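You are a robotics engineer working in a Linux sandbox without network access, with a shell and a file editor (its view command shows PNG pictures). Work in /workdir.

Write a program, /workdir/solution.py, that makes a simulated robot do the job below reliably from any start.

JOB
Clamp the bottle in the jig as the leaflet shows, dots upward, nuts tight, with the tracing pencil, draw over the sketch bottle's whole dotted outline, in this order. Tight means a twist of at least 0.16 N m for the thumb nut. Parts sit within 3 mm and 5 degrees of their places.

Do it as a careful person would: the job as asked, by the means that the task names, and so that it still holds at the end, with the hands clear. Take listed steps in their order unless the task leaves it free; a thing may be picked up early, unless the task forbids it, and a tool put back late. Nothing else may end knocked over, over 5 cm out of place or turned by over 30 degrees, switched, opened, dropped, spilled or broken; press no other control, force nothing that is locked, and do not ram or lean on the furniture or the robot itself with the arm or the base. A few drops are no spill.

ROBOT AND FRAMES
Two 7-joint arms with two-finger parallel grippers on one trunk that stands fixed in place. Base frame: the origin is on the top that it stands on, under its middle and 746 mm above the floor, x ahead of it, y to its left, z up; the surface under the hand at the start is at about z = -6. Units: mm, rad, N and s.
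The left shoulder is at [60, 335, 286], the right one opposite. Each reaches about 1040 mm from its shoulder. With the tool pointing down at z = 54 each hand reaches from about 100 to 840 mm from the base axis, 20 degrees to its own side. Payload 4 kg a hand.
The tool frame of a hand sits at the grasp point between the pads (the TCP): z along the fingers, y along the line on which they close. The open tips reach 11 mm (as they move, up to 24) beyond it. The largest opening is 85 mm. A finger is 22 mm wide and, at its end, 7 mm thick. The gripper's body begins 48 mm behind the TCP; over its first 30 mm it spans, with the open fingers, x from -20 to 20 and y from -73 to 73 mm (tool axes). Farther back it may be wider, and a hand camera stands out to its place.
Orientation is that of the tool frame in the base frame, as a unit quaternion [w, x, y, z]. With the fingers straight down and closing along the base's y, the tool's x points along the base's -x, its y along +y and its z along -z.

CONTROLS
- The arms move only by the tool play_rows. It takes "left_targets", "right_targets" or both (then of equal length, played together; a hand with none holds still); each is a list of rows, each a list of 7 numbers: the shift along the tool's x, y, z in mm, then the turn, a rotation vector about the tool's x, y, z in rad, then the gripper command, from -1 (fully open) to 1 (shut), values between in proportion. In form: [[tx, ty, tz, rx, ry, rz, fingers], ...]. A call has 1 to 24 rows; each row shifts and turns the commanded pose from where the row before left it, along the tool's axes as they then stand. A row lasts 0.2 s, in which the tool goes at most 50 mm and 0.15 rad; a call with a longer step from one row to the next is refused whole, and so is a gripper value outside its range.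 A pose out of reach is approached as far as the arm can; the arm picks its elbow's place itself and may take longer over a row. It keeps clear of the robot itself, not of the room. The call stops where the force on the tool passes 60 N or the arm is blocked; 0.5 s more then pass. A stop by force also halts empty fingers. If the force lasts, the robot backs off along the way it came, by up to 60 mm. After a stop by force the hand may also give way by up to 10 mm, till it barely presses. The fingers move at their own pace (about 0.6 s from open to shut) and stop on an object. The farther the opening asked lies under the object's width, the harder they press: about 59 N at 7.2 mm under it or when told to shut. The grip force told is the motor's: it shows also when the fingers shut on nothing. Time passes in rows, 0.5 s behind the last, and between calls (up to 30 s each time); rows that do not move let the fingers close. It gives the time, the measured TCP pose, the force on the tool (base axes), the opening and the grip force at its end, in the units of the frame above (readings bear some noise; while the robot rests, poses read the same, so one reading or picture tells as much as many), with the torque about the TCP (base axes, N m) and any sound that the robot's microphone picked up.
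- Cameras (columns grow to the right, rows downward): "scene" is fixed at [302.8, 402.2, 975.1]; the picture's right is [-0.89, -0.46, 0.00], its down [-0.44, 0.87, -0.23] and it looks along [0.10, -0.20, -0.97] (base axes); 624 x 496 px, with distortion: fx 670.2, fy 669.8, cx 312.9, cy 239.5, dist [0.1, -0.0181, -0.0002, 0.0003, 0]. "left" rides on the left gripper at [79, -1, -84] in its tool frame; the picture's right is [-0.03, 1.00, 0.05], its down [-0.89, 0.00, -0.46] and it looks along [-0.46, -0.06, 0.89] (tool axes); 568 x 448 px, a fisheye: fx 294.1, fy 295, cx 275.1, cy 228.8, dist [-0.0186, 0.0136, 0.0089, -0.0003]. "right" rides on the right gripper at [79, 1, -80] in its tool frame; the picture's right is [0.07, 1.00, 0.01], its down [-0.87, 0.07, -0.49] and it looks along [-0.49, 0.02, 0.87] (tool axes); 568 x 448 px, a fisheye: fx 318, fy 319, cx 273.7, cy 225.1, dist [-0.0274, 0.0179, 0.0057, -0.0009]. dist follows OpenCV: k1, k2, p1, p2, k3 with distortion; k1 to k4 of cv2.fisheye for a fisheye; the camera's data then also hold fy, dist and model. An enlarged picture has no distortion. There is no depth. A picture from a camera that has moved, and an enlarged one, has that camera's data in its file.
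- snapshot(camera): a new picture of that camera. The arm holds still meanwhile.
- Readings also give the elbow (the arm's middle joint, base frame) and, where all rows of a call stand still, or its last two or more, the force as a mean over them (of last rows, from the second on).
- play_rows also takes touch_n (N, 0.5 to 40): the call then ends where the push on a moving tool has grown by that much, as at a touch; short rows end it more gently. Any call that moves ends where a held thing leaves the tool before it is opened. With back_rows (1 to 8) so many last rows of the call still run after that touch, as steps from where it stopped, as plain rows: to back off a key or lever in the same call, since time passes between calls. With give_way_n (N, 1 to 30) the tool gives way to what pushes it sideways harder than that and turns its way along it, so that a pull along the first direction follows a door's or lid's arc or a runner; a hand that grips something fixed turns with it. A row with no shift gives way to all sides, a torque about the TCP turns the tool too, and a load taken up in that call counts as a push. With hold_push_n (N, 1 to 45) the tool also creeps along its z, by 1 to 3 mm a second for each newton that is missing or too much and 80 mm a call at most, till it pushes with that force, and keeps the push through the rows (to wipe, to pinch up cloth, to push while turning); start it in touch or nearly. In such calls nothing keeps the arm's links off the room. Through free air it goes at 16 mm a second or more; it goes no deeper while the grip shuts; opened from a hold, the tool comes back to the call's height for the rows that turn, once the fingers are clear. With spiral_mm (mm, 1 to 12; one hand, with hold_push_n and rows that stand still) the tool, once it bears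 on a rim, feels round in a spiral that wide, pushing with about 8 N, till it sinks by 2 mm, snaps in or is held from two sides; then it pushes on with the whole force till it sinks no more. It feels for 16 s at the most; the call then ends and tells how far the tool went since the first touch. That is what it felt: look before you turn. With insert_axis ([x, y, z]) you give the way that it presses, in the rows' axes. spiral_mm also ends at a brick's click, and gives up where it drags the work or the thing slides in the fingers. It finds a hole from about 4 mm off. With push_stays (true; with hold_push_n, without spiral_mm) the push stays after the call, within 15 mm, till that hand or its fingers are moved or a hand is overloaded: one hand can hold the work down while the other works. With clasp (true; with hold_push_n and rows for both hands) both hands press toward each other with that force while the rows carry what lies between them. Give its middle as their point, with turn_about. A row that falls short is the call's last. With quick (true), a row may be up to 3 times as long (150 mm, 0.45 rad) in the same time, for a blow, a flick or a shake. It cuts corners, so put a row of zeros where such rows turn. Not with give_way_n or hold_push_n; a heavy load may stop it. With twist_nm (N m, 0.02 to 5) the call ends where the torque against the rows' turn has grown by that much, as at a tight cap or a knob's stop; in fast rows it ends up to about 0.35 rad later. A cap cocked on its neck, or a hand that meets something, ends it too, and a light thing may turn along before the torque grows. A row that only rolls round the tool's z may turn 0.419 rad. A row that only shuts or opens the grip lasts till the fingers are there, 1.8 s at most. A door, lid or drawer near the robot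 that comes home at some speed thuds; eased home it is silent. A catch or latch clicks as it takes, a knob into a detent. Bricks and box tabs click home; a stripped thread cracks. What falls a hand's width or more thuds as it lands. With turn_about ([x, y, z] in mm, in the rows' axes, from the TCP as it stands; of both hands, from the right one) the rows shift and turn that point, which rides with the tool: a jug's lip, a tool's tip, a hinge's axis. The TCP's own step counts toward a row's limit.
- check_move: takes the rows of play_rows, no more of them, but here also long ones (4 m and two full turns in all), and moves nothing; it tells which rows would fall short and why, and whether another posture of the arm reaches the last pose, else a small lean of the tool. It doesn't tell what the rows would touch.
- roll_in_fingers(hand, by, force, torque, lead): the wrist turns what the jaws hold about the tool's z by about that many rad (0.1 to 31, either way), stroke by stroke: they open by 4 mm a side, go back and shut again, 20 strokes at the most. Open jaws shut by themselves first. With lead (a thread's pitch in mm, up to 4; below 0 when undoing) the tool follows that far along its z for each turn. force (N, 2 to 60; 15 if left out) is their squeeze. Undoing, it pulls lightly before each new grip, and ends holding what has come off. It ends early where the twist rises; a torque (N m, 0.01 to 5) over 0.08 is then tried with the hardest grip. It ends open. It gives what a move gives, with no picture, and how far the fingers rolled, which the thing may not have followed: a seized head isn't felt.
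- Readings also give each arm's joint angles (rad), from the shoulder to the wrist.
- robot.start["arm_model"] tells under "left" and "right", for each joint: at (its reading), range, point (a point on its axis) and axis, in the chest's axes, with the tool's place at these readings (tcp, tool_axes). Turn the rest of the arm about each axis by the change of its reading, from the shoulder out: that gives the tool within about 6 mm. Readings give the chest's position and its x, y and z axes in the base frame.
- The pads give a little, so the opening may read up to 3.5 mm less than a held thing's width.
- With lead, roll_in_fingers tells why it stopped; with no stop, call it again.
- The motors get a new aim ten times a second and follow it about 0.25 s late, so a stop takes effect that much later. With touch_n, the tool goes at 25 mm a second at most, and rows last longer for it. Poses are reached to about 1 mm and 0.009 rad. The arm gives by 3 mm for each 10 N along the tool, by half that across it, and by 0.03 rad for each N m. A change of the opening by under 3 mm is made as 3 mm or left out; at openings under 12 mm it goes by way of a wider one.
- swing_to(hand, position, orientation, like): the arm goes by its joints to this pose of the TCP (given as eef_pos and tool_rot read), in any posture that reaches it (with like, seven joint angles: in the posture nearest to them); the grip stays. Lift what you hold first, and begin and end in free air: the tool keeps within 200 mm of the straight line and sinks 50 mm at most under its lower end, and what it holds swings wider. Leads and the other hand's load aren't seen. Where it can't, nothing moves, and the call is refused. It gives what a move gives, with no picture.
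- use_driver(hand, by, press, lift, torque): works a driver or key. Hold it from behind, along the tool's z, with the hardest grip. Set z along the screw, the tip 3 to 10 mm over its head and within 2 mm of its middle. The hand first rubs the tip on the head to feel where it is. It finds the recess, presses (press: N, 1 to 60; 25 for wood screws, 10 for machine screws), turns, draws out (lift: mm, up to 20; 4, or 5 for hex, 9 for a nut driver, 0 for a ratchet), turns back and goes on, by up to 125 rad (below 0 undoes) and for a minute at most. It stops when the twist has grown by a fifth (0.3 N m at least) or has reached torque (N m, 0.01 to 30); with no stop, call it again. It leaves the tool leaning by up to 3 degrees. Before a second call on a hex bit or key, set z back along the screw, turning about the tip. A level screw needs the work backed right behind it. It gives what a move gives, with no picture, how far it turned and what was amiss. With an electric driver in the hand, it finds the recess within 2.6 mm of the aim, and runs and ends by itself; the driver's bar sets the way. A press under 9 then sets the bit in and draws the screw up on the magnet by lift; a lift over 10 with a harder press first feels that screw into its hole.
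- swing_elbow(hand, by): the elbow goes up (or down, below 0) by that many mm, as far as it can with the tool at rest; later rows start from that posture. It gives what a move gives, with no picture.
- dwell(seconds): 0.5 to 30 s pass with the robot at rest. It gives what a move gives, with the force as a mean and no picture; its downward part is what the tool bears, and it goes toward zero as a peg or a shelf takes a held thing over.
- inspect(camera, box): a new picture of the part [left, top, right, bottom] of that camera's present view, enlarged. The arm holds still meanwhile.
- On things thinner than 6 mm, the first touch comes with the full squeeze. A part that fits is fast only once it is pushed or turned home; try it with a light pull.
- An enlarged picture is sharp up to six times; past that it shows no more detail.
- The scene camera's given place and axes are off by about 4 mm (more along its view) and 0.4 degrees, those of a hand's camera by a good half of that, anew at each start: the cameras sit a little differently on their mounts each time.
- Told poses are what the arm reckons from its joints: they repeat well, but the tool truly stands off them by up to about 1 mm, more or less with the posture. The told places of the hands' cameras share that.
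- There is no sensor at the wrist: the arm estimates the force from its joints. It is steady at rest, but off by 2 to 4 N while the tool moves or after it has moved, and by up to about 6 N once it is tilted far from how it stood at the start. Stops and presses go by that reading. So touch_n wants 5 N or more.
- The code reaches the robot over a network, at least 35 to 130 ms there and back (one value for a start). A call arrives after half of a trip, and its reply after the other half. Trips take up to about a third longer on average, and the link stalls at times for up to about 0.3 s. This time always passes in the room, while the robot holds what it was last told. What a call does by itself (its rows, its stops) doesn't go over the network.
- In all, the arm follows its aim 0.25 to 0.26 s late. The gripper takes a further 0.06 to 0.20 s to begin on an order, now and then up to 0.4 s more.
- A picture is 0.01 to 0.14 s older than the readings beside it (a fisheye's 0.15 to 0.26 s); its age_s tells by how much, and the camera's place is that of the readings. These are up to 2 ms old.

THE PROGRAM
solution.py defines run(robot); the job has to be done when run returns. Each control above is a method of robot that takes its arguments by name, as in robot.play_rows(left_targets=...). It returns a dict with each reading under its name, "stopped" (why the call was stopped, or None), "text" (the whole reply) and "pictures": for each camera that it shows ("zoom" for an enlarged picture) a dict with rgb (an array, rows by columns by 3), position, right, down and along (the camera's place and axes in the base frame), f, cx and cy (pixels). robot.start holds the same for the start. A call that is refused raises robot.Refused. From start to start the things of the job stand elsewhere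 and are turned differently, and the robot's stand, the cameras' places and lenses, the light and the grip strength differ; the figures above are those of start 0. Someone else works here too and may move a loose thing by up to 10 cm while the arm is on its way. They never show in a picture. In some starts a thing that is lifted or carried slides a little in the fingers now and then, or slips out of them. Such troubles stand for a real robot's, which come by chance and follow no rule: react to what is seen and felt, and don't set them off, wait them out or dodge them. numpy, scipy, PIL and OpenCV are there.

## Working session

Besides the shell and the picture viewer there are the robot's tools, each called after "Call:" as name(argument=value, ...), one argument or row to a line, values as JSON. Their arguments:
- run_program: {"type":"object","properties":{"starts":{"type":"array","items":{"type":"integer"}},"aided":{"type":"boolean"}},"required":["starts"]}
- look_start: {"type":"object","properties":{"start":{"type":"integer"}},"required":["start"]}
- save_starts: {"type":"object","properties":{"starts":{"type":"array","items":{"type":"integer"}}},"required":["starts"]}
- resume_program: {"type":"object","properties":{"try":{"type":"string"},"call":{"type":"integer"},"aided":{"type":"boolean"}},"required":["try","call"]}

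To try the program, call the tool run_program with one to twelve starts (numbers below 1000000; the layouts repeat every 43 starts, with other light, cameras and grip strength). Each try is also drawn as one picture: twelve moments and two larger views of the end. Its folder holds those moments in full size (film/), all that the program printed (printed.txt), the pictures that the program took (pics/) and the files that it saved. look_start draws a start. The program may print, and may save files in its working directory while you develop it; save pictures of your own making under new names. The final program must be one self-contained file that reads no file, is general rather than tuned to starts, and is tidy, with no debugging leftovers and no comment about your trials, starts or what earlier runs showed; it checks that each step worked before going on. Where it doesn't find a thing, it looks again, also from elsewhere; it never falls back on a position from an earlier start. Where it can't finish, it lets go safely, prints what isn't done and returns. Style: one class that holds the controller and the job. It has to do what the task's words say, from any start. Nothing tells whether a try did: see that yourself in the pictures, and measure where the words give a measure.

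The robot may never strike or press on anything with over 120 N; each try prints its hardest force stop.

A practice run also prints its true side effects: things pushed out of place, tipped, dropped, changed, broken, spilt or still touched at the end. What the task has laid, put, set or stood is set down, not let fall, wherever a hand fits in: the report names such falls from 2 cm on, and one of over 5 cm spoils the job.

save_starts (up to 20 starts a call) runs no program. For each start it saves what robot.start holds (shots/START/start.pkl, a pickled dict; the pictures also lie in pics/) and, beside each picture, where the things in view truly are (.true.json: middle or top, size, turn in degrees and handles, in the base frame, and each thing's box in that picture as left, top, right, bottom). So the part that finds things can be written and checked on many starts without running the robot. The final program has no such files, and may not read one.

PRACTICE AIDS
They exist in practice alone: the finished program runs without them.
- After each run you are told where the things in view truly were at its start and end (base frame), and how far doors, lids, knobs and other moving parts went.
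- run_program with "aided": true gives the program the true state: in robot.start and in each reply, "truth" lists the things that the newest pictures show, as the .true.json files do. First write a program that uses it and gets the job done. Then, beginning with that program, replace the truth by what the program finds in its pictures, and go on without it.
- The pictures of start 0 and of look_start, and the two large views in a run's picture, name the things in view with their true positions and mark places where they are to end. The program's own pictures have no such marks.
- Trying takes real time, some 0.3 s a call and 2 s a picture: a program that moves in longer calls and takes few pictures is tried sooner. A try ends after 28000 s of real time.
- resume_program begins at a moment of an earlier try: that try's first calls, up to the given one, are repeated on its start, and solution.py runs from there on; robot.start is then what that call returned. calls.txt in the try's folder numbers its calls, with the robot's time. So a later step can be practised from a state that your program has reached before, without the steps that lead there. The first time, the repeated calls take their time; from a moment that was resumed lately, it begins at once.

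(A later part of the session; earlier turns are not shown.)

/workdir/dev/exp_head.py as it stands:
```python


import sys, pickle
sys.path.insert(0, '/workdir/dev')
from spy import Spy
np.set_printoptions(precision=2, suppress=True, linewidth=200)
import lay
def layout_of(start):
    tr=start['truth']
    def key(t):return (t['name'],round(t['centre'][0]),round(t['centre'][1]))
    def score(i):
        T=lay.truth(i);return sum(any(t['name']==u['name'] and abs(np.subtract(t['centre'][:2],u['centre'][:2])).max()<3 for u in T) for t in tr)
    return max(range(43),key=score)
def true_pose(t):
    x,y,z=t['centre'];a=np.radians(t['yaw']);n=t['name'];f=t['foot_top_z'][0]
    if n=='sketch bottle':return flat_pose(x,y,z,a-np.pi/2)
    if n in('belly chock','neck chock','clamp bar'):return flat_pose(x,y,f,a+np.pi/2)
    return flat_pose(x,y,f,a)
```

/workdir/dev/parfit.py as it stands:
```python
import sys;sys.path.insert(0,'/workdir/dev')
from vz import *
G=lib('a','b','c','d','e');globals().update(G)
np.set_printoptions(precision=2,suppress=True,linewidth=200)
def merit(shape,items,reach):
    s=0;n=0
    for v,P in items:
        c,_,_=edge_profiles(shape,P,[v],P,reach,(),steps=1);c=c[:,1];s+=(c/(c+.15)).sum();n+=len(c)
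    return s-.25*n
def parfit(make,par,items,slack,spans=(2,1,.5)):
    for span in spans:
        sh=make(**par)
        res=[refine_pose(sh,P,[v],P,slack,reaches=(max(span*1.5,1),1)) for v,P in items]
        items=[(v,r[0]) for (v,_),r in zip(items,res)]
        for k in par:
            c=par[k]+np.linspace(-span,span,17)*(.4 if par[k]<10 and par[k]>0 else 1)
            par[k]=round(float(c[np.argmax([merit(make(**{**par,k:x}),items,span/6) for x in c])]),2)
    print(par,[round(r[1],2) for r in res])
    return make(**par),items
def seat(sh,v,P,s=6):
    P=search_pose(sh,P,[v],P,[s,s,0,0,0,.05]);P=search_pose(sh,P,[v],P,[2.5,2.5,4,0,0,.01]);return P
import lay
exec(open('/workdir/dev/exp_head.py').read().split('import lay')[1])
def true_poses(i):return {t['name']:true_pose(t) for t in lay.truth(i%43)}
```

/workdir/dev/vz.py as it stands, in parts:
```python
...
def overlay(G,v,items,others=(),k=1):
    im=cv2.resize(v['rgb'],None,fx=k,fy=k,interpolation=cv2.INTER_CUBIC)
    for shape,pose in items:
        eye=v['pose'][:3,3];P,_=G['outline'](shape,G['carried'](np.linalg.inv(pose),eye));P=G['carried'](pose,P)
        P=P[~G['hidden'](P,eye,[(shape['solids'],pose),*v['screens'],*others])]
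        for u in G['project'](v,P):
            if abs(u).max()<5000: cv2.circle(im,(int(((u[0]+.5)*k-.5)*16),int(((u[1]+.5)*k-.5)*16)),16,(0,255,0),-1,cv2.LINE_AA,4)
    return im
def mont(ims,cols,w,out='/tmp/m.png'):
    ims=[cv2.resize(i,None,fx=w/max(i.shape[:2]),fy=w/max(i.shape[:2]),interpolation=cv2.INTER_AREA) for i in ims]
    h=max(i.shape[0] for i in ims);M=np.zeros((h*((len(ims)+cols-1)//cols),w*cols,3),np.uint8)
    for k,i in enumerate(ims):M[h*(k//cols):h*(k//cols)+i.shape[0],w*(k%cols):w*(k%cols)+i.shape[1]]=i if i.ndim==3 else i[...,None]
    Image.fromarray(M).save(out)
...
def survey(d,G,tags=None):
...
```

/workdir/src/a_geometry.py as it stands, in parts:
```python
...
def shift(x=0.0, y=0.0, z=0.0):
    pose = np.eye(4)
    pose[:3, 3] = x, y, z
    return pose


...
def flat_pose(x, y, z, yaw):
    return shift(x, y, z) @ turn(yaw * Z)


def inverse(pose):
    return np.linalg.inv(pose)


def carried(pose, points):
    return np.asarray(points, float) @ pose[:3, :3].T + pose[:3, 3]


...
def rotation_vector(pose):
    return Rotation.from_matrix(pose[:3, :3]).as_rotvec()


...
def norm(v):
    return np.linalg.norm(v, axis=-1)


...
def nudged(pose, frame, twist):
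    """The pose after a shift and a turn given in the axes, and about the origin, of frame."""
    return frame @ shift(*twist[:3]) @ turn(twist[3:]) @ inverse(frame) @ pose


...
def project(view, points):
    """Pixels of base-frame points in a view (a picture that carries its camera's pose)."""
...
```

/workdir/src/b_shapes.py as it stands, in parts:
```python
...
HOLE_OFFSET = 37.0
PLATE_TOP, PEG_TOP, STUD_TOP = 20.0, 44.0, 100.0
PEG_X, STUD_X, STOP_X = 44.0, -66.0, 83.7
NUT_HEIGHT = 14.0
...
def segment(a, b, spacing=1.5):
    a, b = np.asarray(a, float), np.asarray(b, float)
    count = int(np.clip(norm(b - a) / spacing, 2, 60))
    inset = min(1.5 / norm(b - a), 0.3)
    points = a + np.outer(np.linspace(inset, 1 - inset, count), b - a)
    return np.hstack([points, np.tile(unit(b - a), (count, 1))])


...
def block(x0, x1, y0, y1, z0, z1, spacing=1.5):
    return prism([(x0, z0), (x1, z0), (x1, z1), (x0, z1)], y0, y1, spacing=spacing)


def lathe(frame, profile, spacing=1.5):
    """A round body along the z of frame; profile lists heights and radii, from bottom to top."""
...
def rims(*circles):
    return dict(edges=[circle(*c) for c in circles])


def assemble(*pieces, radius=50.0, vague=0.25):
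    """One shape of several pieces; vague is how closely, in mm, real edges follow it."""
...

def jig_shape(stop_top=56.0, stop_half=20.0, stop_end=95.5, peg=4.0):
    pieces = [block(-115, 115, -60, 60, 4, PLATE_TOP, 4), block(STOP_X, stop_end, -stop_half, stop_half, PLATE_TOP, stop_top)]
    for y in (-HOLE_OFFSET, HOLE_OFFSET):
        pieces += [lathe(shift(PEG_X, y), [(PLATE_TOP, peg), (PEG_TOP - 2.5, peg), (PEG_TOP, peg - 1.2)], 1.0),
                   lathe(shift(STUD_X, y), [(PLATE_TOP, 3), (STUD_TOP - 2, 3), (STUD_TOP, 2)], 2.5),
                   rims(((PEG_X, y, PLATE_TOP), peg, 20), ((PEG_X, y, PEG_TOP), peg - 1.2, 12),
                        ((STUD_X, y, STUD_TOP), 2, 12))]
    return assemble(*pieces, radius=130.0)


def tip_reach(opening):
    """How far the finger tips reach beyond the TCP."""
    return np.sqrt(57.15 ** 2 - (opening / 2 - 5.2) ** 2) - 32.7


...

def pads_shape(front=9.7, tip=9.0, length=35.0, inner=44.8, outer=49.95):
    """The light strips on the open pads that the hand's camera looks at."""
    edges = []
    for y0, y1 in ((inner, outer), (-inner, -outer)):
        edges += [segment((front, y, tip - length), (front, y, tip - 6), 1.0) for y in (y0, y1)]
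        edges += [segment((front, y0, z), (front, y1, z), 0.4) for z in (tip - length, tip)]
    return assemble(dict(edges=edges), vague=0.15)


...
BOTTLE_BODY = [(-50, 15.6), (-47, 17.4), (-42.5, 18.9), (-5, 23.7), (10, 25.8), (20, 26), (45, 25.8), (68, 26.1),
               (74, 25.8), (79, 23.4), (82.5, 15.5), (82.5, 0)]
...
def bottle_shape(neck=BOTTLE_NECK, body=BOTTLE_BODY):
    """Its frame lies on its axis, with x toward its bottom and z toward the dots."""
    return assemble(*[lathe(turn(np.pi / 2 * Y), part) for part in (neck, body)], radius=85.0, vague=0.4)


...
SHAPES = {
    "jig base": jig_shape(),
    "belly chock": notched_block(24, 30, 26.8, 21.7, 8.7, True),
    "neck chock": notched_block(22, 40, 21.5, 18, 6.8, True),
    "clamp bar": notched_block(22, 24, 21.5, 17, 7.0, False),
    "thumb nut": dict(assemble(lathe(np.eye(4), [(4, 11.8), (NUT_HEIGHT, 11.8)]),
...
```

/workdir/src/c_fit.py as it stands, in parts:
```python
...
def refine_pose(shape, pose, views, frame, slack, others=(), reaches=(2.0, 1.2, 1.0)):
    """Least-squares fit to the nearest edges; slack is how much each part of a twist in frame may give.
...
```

View /tmp/m.png

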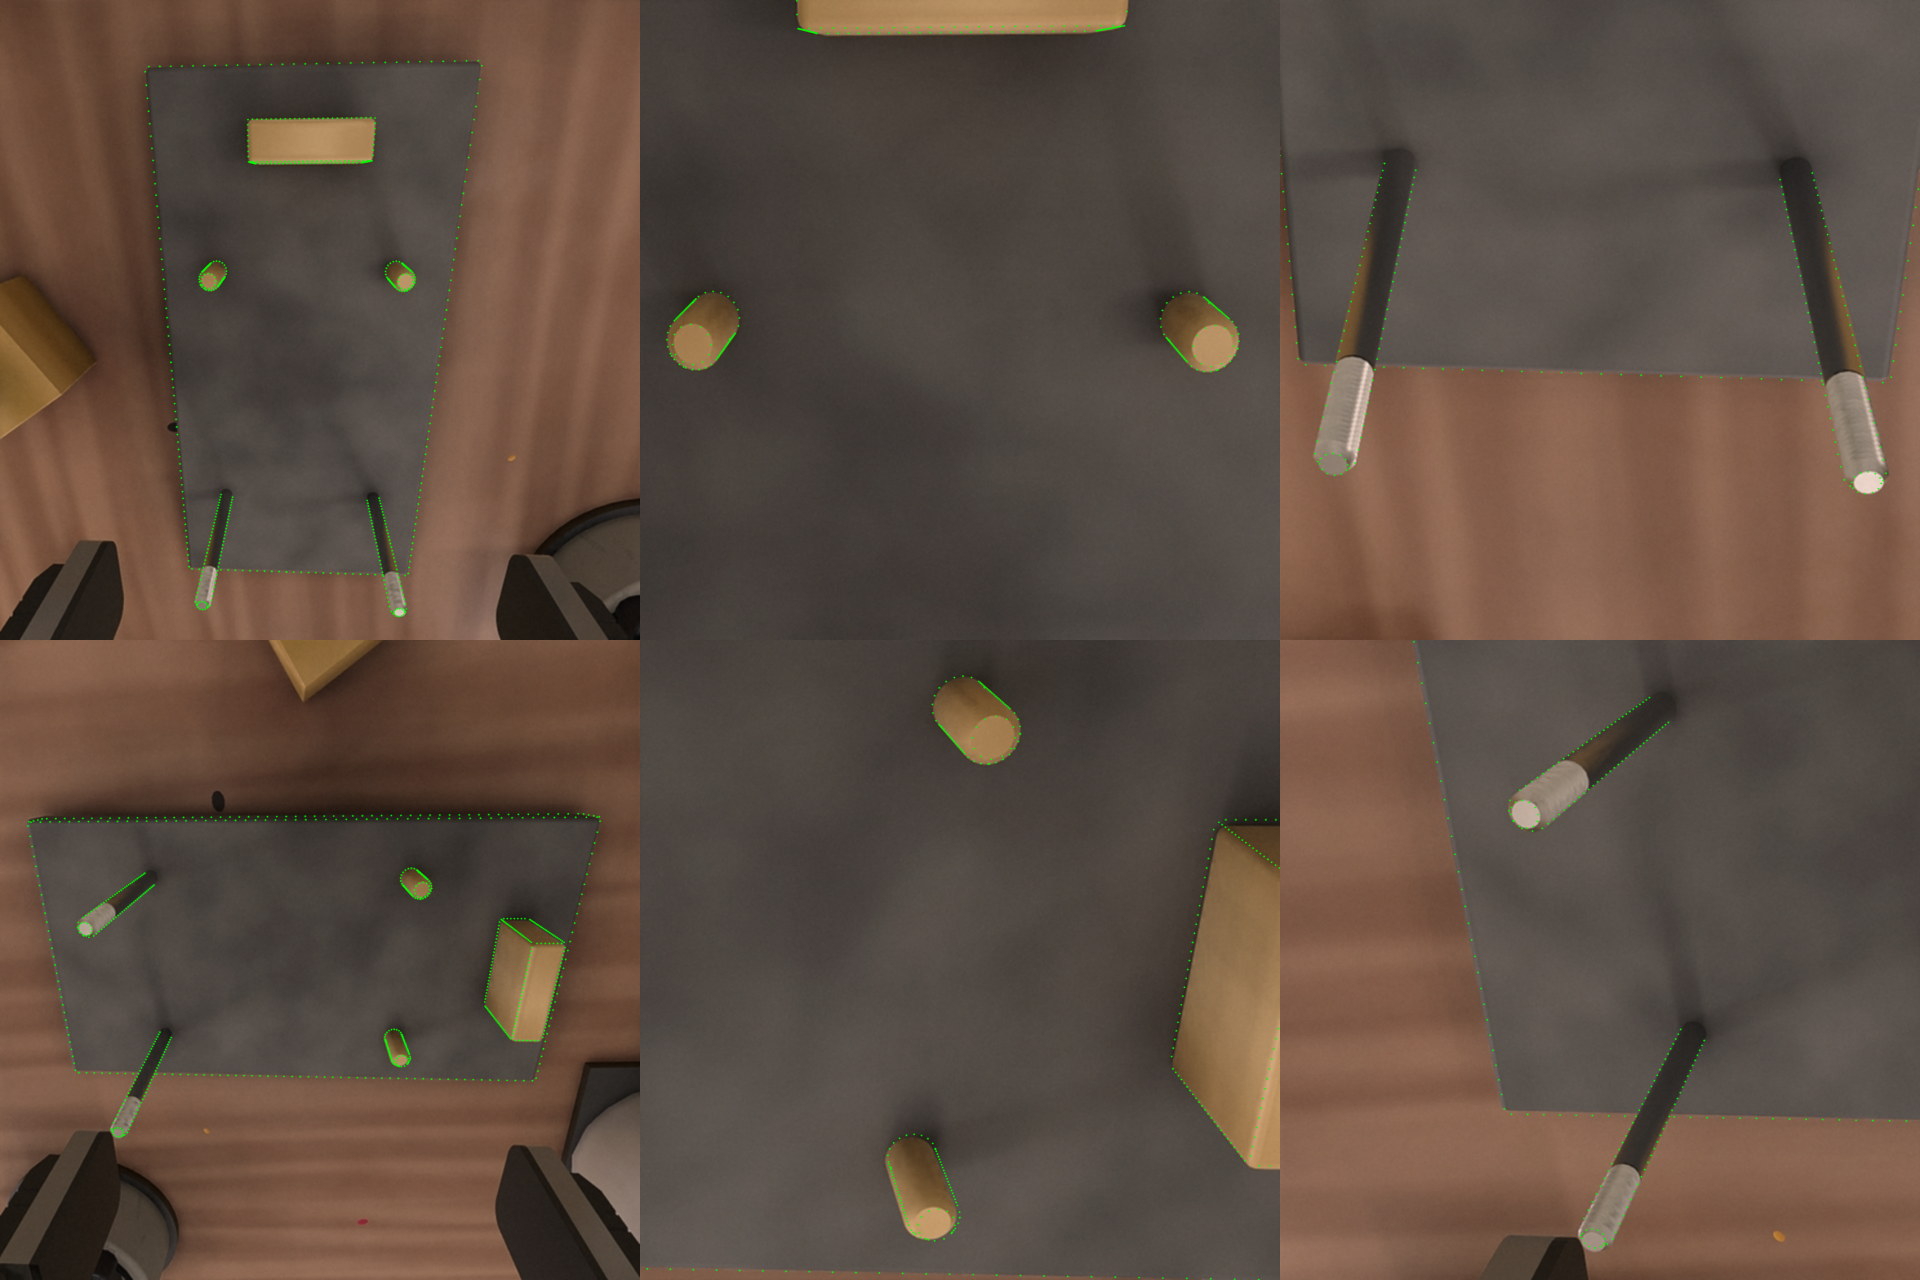

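```bash
cd /workdir; cat > /tmp/s.py <<'E'
import sys;sys.path.insert(0,'dev')
from parfit import *
from scipy.optimize import least_squares
obs=[];P0s=[]
def pts(px,sx,ptop,stop):return [(x,y,z) for x,z in((px,20),(px,ptop),(sx,stop)) for y in(-37,37)]
for r,i in enumerate((20,23,34)):
    d=f'runs/015_start{i}';T=true_poses(i)
    V=survey(d,G);sh=SHAPES['jig base'];P0=T['jig base'];P0s.append(P0)
    for k,v in enumerate(V):
        if v['tag']!='jig base':continue
        P,s=refine_pose(sh,seat(sh,v,P0,3),[v],P0,[3,3,3,0,0,.03])
        for n,p in enumerate(pts(44,-66,44,100)):
            w=V[k+1+(n>3)];rad=(4,4,2.8,2.8,2,2)[n];c=assemble(rims(((0,0,0),rad,60)));F=P@shift(*p)
            Q,s=refine_pose(c,F,[w],F,[1,1,0,0,0,0],others=[(sh['solids'][2:],P)] if n<2 else [],reaches=(.8,.5,.4))
            if s>.6:obs.append((r,n,w,project(w,Q[:3,3])))
def res(x):
    o=[]
    for r,n,w,u in obs:
        a=x[3+9*r:12+9*r];J=P0s[r]@flat_pose(*a[:4]);F=w['tool']@shift(10,0,-8)
        ww=dict(w,pose=nudged(w['pose'],F,[a[4],a[5],0,*a[6:]]));p=carried(J,pts(44,*x[:3])[n])
        o+=list((project(ww,p)-u)*norm(p-w['pose'][:3,3])/w['f'])
    return np.array(o)
s=least_squares(res,np.r_[-66,44,100,np.zeros(27)],loss='soft_l1',f_scale=.1);print(s.x[:3],len(obs),'rms',s.fun.std())
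print(s.x[3:].reshape(3,9)*[1,1,1,57.3,1,1,57.3,57.3,57.3])
sd=np.sqrt(np.diag(np.linalg.inv(s.jac.T@s.jac)))*s.fun.std();print(sd[:3],sd[3:12]*[1,1,1,57.3,1,1,57.3,57.3,57.3])
np.save('/tmp/bundle.npy',s.x)
E
python3 /tmp/s.py
```

```text
[-65.04  42.4  100.33] 71 rms 0.13026629145093904
[[ -0.4    0.78  -0.13 -21.64  -0.28   3.65  -0.08   0.11  21.15]
 [ -0.36   0.48   0.87  -3.96   0.14   1.05   0.04  -0.08   4.49]
 [  0.23  -0.92  -0.5   15.47   0.01  -2.58   0.16   0.12 -15.69]]
[0.09 0.14 0.19] [0.09 0.06 0.22 6.8  0.42 1.18 0.07 0.07 6.8 ]
```

```bash
cd /workdir; sed -i 's/\[a\[4\],a\[5\],0,\*a\[6:\]\]/[a[4],a[5],0,*a[6:8],0]/; /^sd=/d' /tmp/s.py; cat >> /tmp/s.py <<'E'
print(np.array([np.abs(s.fun.reshape(-1,2)[[o[1]==n for o in obs]]).mean() for n in range(6)]))
items=[]
for r,i in enumerate((20,23,34)):
    a=s.x[3+9*r:12+9*r]
    for v in survey(f'runs/015_start{i}',G,['jig base','pins']):
        items.append((dict(v,pose=nudged(v['pose'],v['tool']@shift(10,0,-8),[a[4],a[5],0,*a[6:8],0])),P0s[r]@flat_pose(*a[:4])))
def pc(name,sh,slack,tag):
    E=[]
    for r in range(3):
        it=[x for x in items[12*r:12*r+12] if x[0]['tag']==tag];P=it[0][1]
        Q,su=refine_pose(assemble(*sh),P,[v for v,_ in it],P,slack,others=[(SHAPES['jig base']['solids'],P)] if name[:2] in('st','pl') and name[2]!='u' else [],reaches=(1.5,1,.7));E.append(np.r_[(inverse(P)@Q)[:3,3],su])
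    print(name,np.mean(E,0),np.std(E,0))
s3=[2,2,2,0,0,0]
pc('peg sides',[lathe(shift(44,y),[(21,4),(40,4)],.5) for y in(-37,37)],[2,2,0,0,0,0],'pins')
pc('peg top',[rims(((44,y,44),2.8,40)) for y in(-37,37)],s3,'pins')
pc('peg foot',[rims(((44,y,20),4,40)) for y in(-37,37)]+[dict(solids=lathe(shift(44,y),[(20,4),(42,4)])['solids']) for y in(-37,37)],s3,'pins')
pc('stud sides',[lathe(shift(-66,y),[(25,3),(97,3)],1) for y in(-37,37)],[2,2,0,0,0,0],'pins')
pc('stud top',[rims(((-66,y,100),2,40)) for y in(-37,37)],s3,'pins')
for x in(-115,115):pc('plate x%d'%x,[dict(edges=[segment((x,-55,20),(x,55,20))])],[2,0,2,0,0,0],'jig base')
for y in(-60,60):pc('plate y%d'%y,[dict(edges=[segment((-110,y,20),(110,y,20))])],[0,2,2,0,0,0],'jig base')
for x in(83.7,95.5):pc('stop x%d'%x,[dict(edges=[segment((x,-19,56),(x,19,56),.7)])],[2,0,2,0,0,0],'jig base')
E
python3 /tmp/s.py
```

```text
[-65.05  42.4  100.35] 71 rms 0.14352071358092164
[[ -0.64   0.57  -0.13  -0.47   0.3   -0.06  -0.     0.08 -32.61]
 [ -0.37   0.51   0.85   0.53   0.19   0.24   0.04  -0.08 -20.29]
 [ -0.04  -0.91  -0.47  -0.23   0.34   0.18   0.14   0.13 466.4 ]]
[0.09 0.08 0.08 0.11 0.09 0.14]
peg sides [-0.01 -0.01  0.    1.  ] [0.04 0.02 0.   0.  ]
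peg top [ 0.03  0.02 -1.62  0.86] [0.01 0.02 0.04 0.08]
peg foot [-0.02 -0.01  0.19  1.  ] [0.02 0.03 0.1  0.  ]
stud sides [ 0.97  0.04 -0.    0.96] [0.08 0.01 0.   0.02]
stud top [1.02 0.03 0.45 0.92] [0.05 0.03 0.04 0.01]
plate x-115 [-0.13  0.   -1.06  0.63] [0.21 0.   0.43 0.45]
plate x115 [-0.01  0.   -1.29  0.32] [0.11 0.   0.32 0.45]
plate y-60 [ 0.    0.12 -1.29  0.67] [0.   0.08 0.18 0.47]
plate y60 [ 0.   -0.5  -0.73  0.  ] [0.   0.14 0.2  0.  ]
stop x83 [-0.4  -0.    0.68  0.92] [0.37 0.   1.45 0.07]
stop x95 [ 0.17  0.   -0.52  1.  ] [0.07 0.   0.39 0.  ]
```

```bash
cd /workdir; python3 - <<'E'
s=open('src/b_shapes.py').read()
s=s.replace("20.0, 44.0, 100.0","20.0, 42.2, 100.2").replace("44.0, -66.0, 83.7","44.0, -65.0, 83.5").replace("front=9.7","front=10.0")
a=s.index('def jig_shape(');b=s.index('def tip_reach(')
s=s[:a]+'''def pin_pair(x, top, radius):
    """The pegs or the studs, as pieces."""
    profile = [(PLATE_TOP, radius), (top - 2, radius), (top, 0.68 * radius), (top, 0)]
    return [lathe(shift(x, y), profile, (top - PLATE_TOP) / 30) for y in (-HOLE_OFFSET, HOLE_OFFSET)] + [
        rims(*[((x, y, z), r, 20) for y in (-HOLE_OFFSET, HOLE_OFFSET) for z, r in profile[::2]])]


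def jig_shape():
    return assemble(block(-115, 115, -60, 60, 4, PLATE_TOP - 0.8, 4), block(STOP_X, 95.5, -20, 20, PLATE_TOP, 55.7),
                    *pin_pair(PEG_X, PEG_TOP, 4), *pin_pair(STUD_X, STUD_TOP, 3), radius=130.0)


'''+s[b:]
open('src/b_shapes.py','w').write(s)
E
cat > /tmp/s.py <<'E'
import sys;sys.path.insert(0,'dev')
from parfit import *
def multifit(make,par,sets,slack,spans,scale={}):
    for span in spans:
        sh=make(**par);R=[refine_pose(sh,P,V,P,slack,reaches=(2,1.2,1)) for V,P in sets];sets=[(V,r[0]) for (V,_),r in zip(sets,R)]
        items=[(v,P) for V,P in sets for v in V]
        for k in par:
            c=par[k]+np.linspace(-span,span,9)*scale.get(k,1)
            par[k]=round(float(c[np.argmax([merit(make(**{**par,k:x}),items,span/5) for x in c])]),2)
    print(par,[round(r[1],2) for r in R]);return make(**par),sets
def get(name,runs):
    sets=[]
    for i in runs:
        V=survey(f'runs/015_start{i}',G,[name]);P=true_poses(i)[name]
        for v in V:v['pose']=nudged(v['pose'],v['tool'],[.3,0,0,0,0,0])
        if V:sets.append((V,P))
    return sets
ims=[]
S0=get('sketch bottle',(23,34));print([len(V) for V,_ in S0])
H=[-50,-47,-42.5,-25,-5,10,20,32,45,58,68,74,78,81]
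def mk(**p):
    r=[p[f'r{i}'] for i in range(len(H))]
    return bottle_shape([(p['a'],0),(p['a'],p['m0']),(p['a']+2,p['m1']),(-76,p['m2']),(-50,r[0])],list(zip(H,r))+[(p['b'],15),(p['b'],0)])
par=dict(a=-82.5,b=82.5,m0=12.9,m1=14.2,m2=14.2,**{f'r{i}':float(np.interp(h,*np.transpose(BOTTLE_BODY[:-1]))) for i,h in enumerate(H)})
sh,S=multifit(mk,par,S0,[3,3,3,0,.03,.03],(1,.5,.25))
for (V,P),(_,P0) in zip(S,S0):print((inverse(P0)@P)[:3,3],np.degrees(rotation_vector(inverse(P0)@P)))
ims+=[overlay(G,v,[(sh,S[0][1])],k=2) for v in S[0][0][:3]]
S0=get('tracing pencil',(20,23,34))
sh,S=multifit(pencil_shape,dict(low=35.,high=76.,end=113.,sleeve=8.5,body=4.),S0,[3,3,1,.03,.03,0],(1.5,.7,.3),dict(sleeve=.3,body=.3))
for (V,P),(_,P0) in zip(S,S0):print((inverse(P0)@P)[:3,3],np.degrees(rotation_vector(inverse(P0)@P)))
ims+=[overlay(G,v,[(sh,S[1][1])],k=2) for v in S[1][0][:3]]
mont(ims,3,560)
E
python3 /tmp/s.py
```

```text
[3]
{'a': -82.68, 'b': 80.75, 'm0': 14.15, 'm1': 14.76, 'm2': 14.45, 'r0': 14.91, 'r1': 17.71, 'r2': 19.09, 'r3': 21.33, 'r4': 23.89, 'r5': 26.24, 'r6': 26.25, 'r7': 25.9, 'r8': 26.05, 'r9': 25.9, 'r10': 26.23, 'r11': 25.93, 'r12': 25.13, 'r13': 18.27} [0.89]
[-0.3   0.06  0.38] [0.   0.1  0.13]
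{'low': 34.86, 'high': 74.5, 'end': 113.3, 'sleeve': 8.34, 'body': 3.97} [0.79, 0.72, 0.77]
[ 0.49 -1.47 -0.99] [-0.05 -0.09  0.  ]
[ 0.43 -0.11  1.39] [-0.08 -0.06 -0.  ]
[ 0.83  0.43 -1.51] [ 0.03 -0.16 -0.  ]
```

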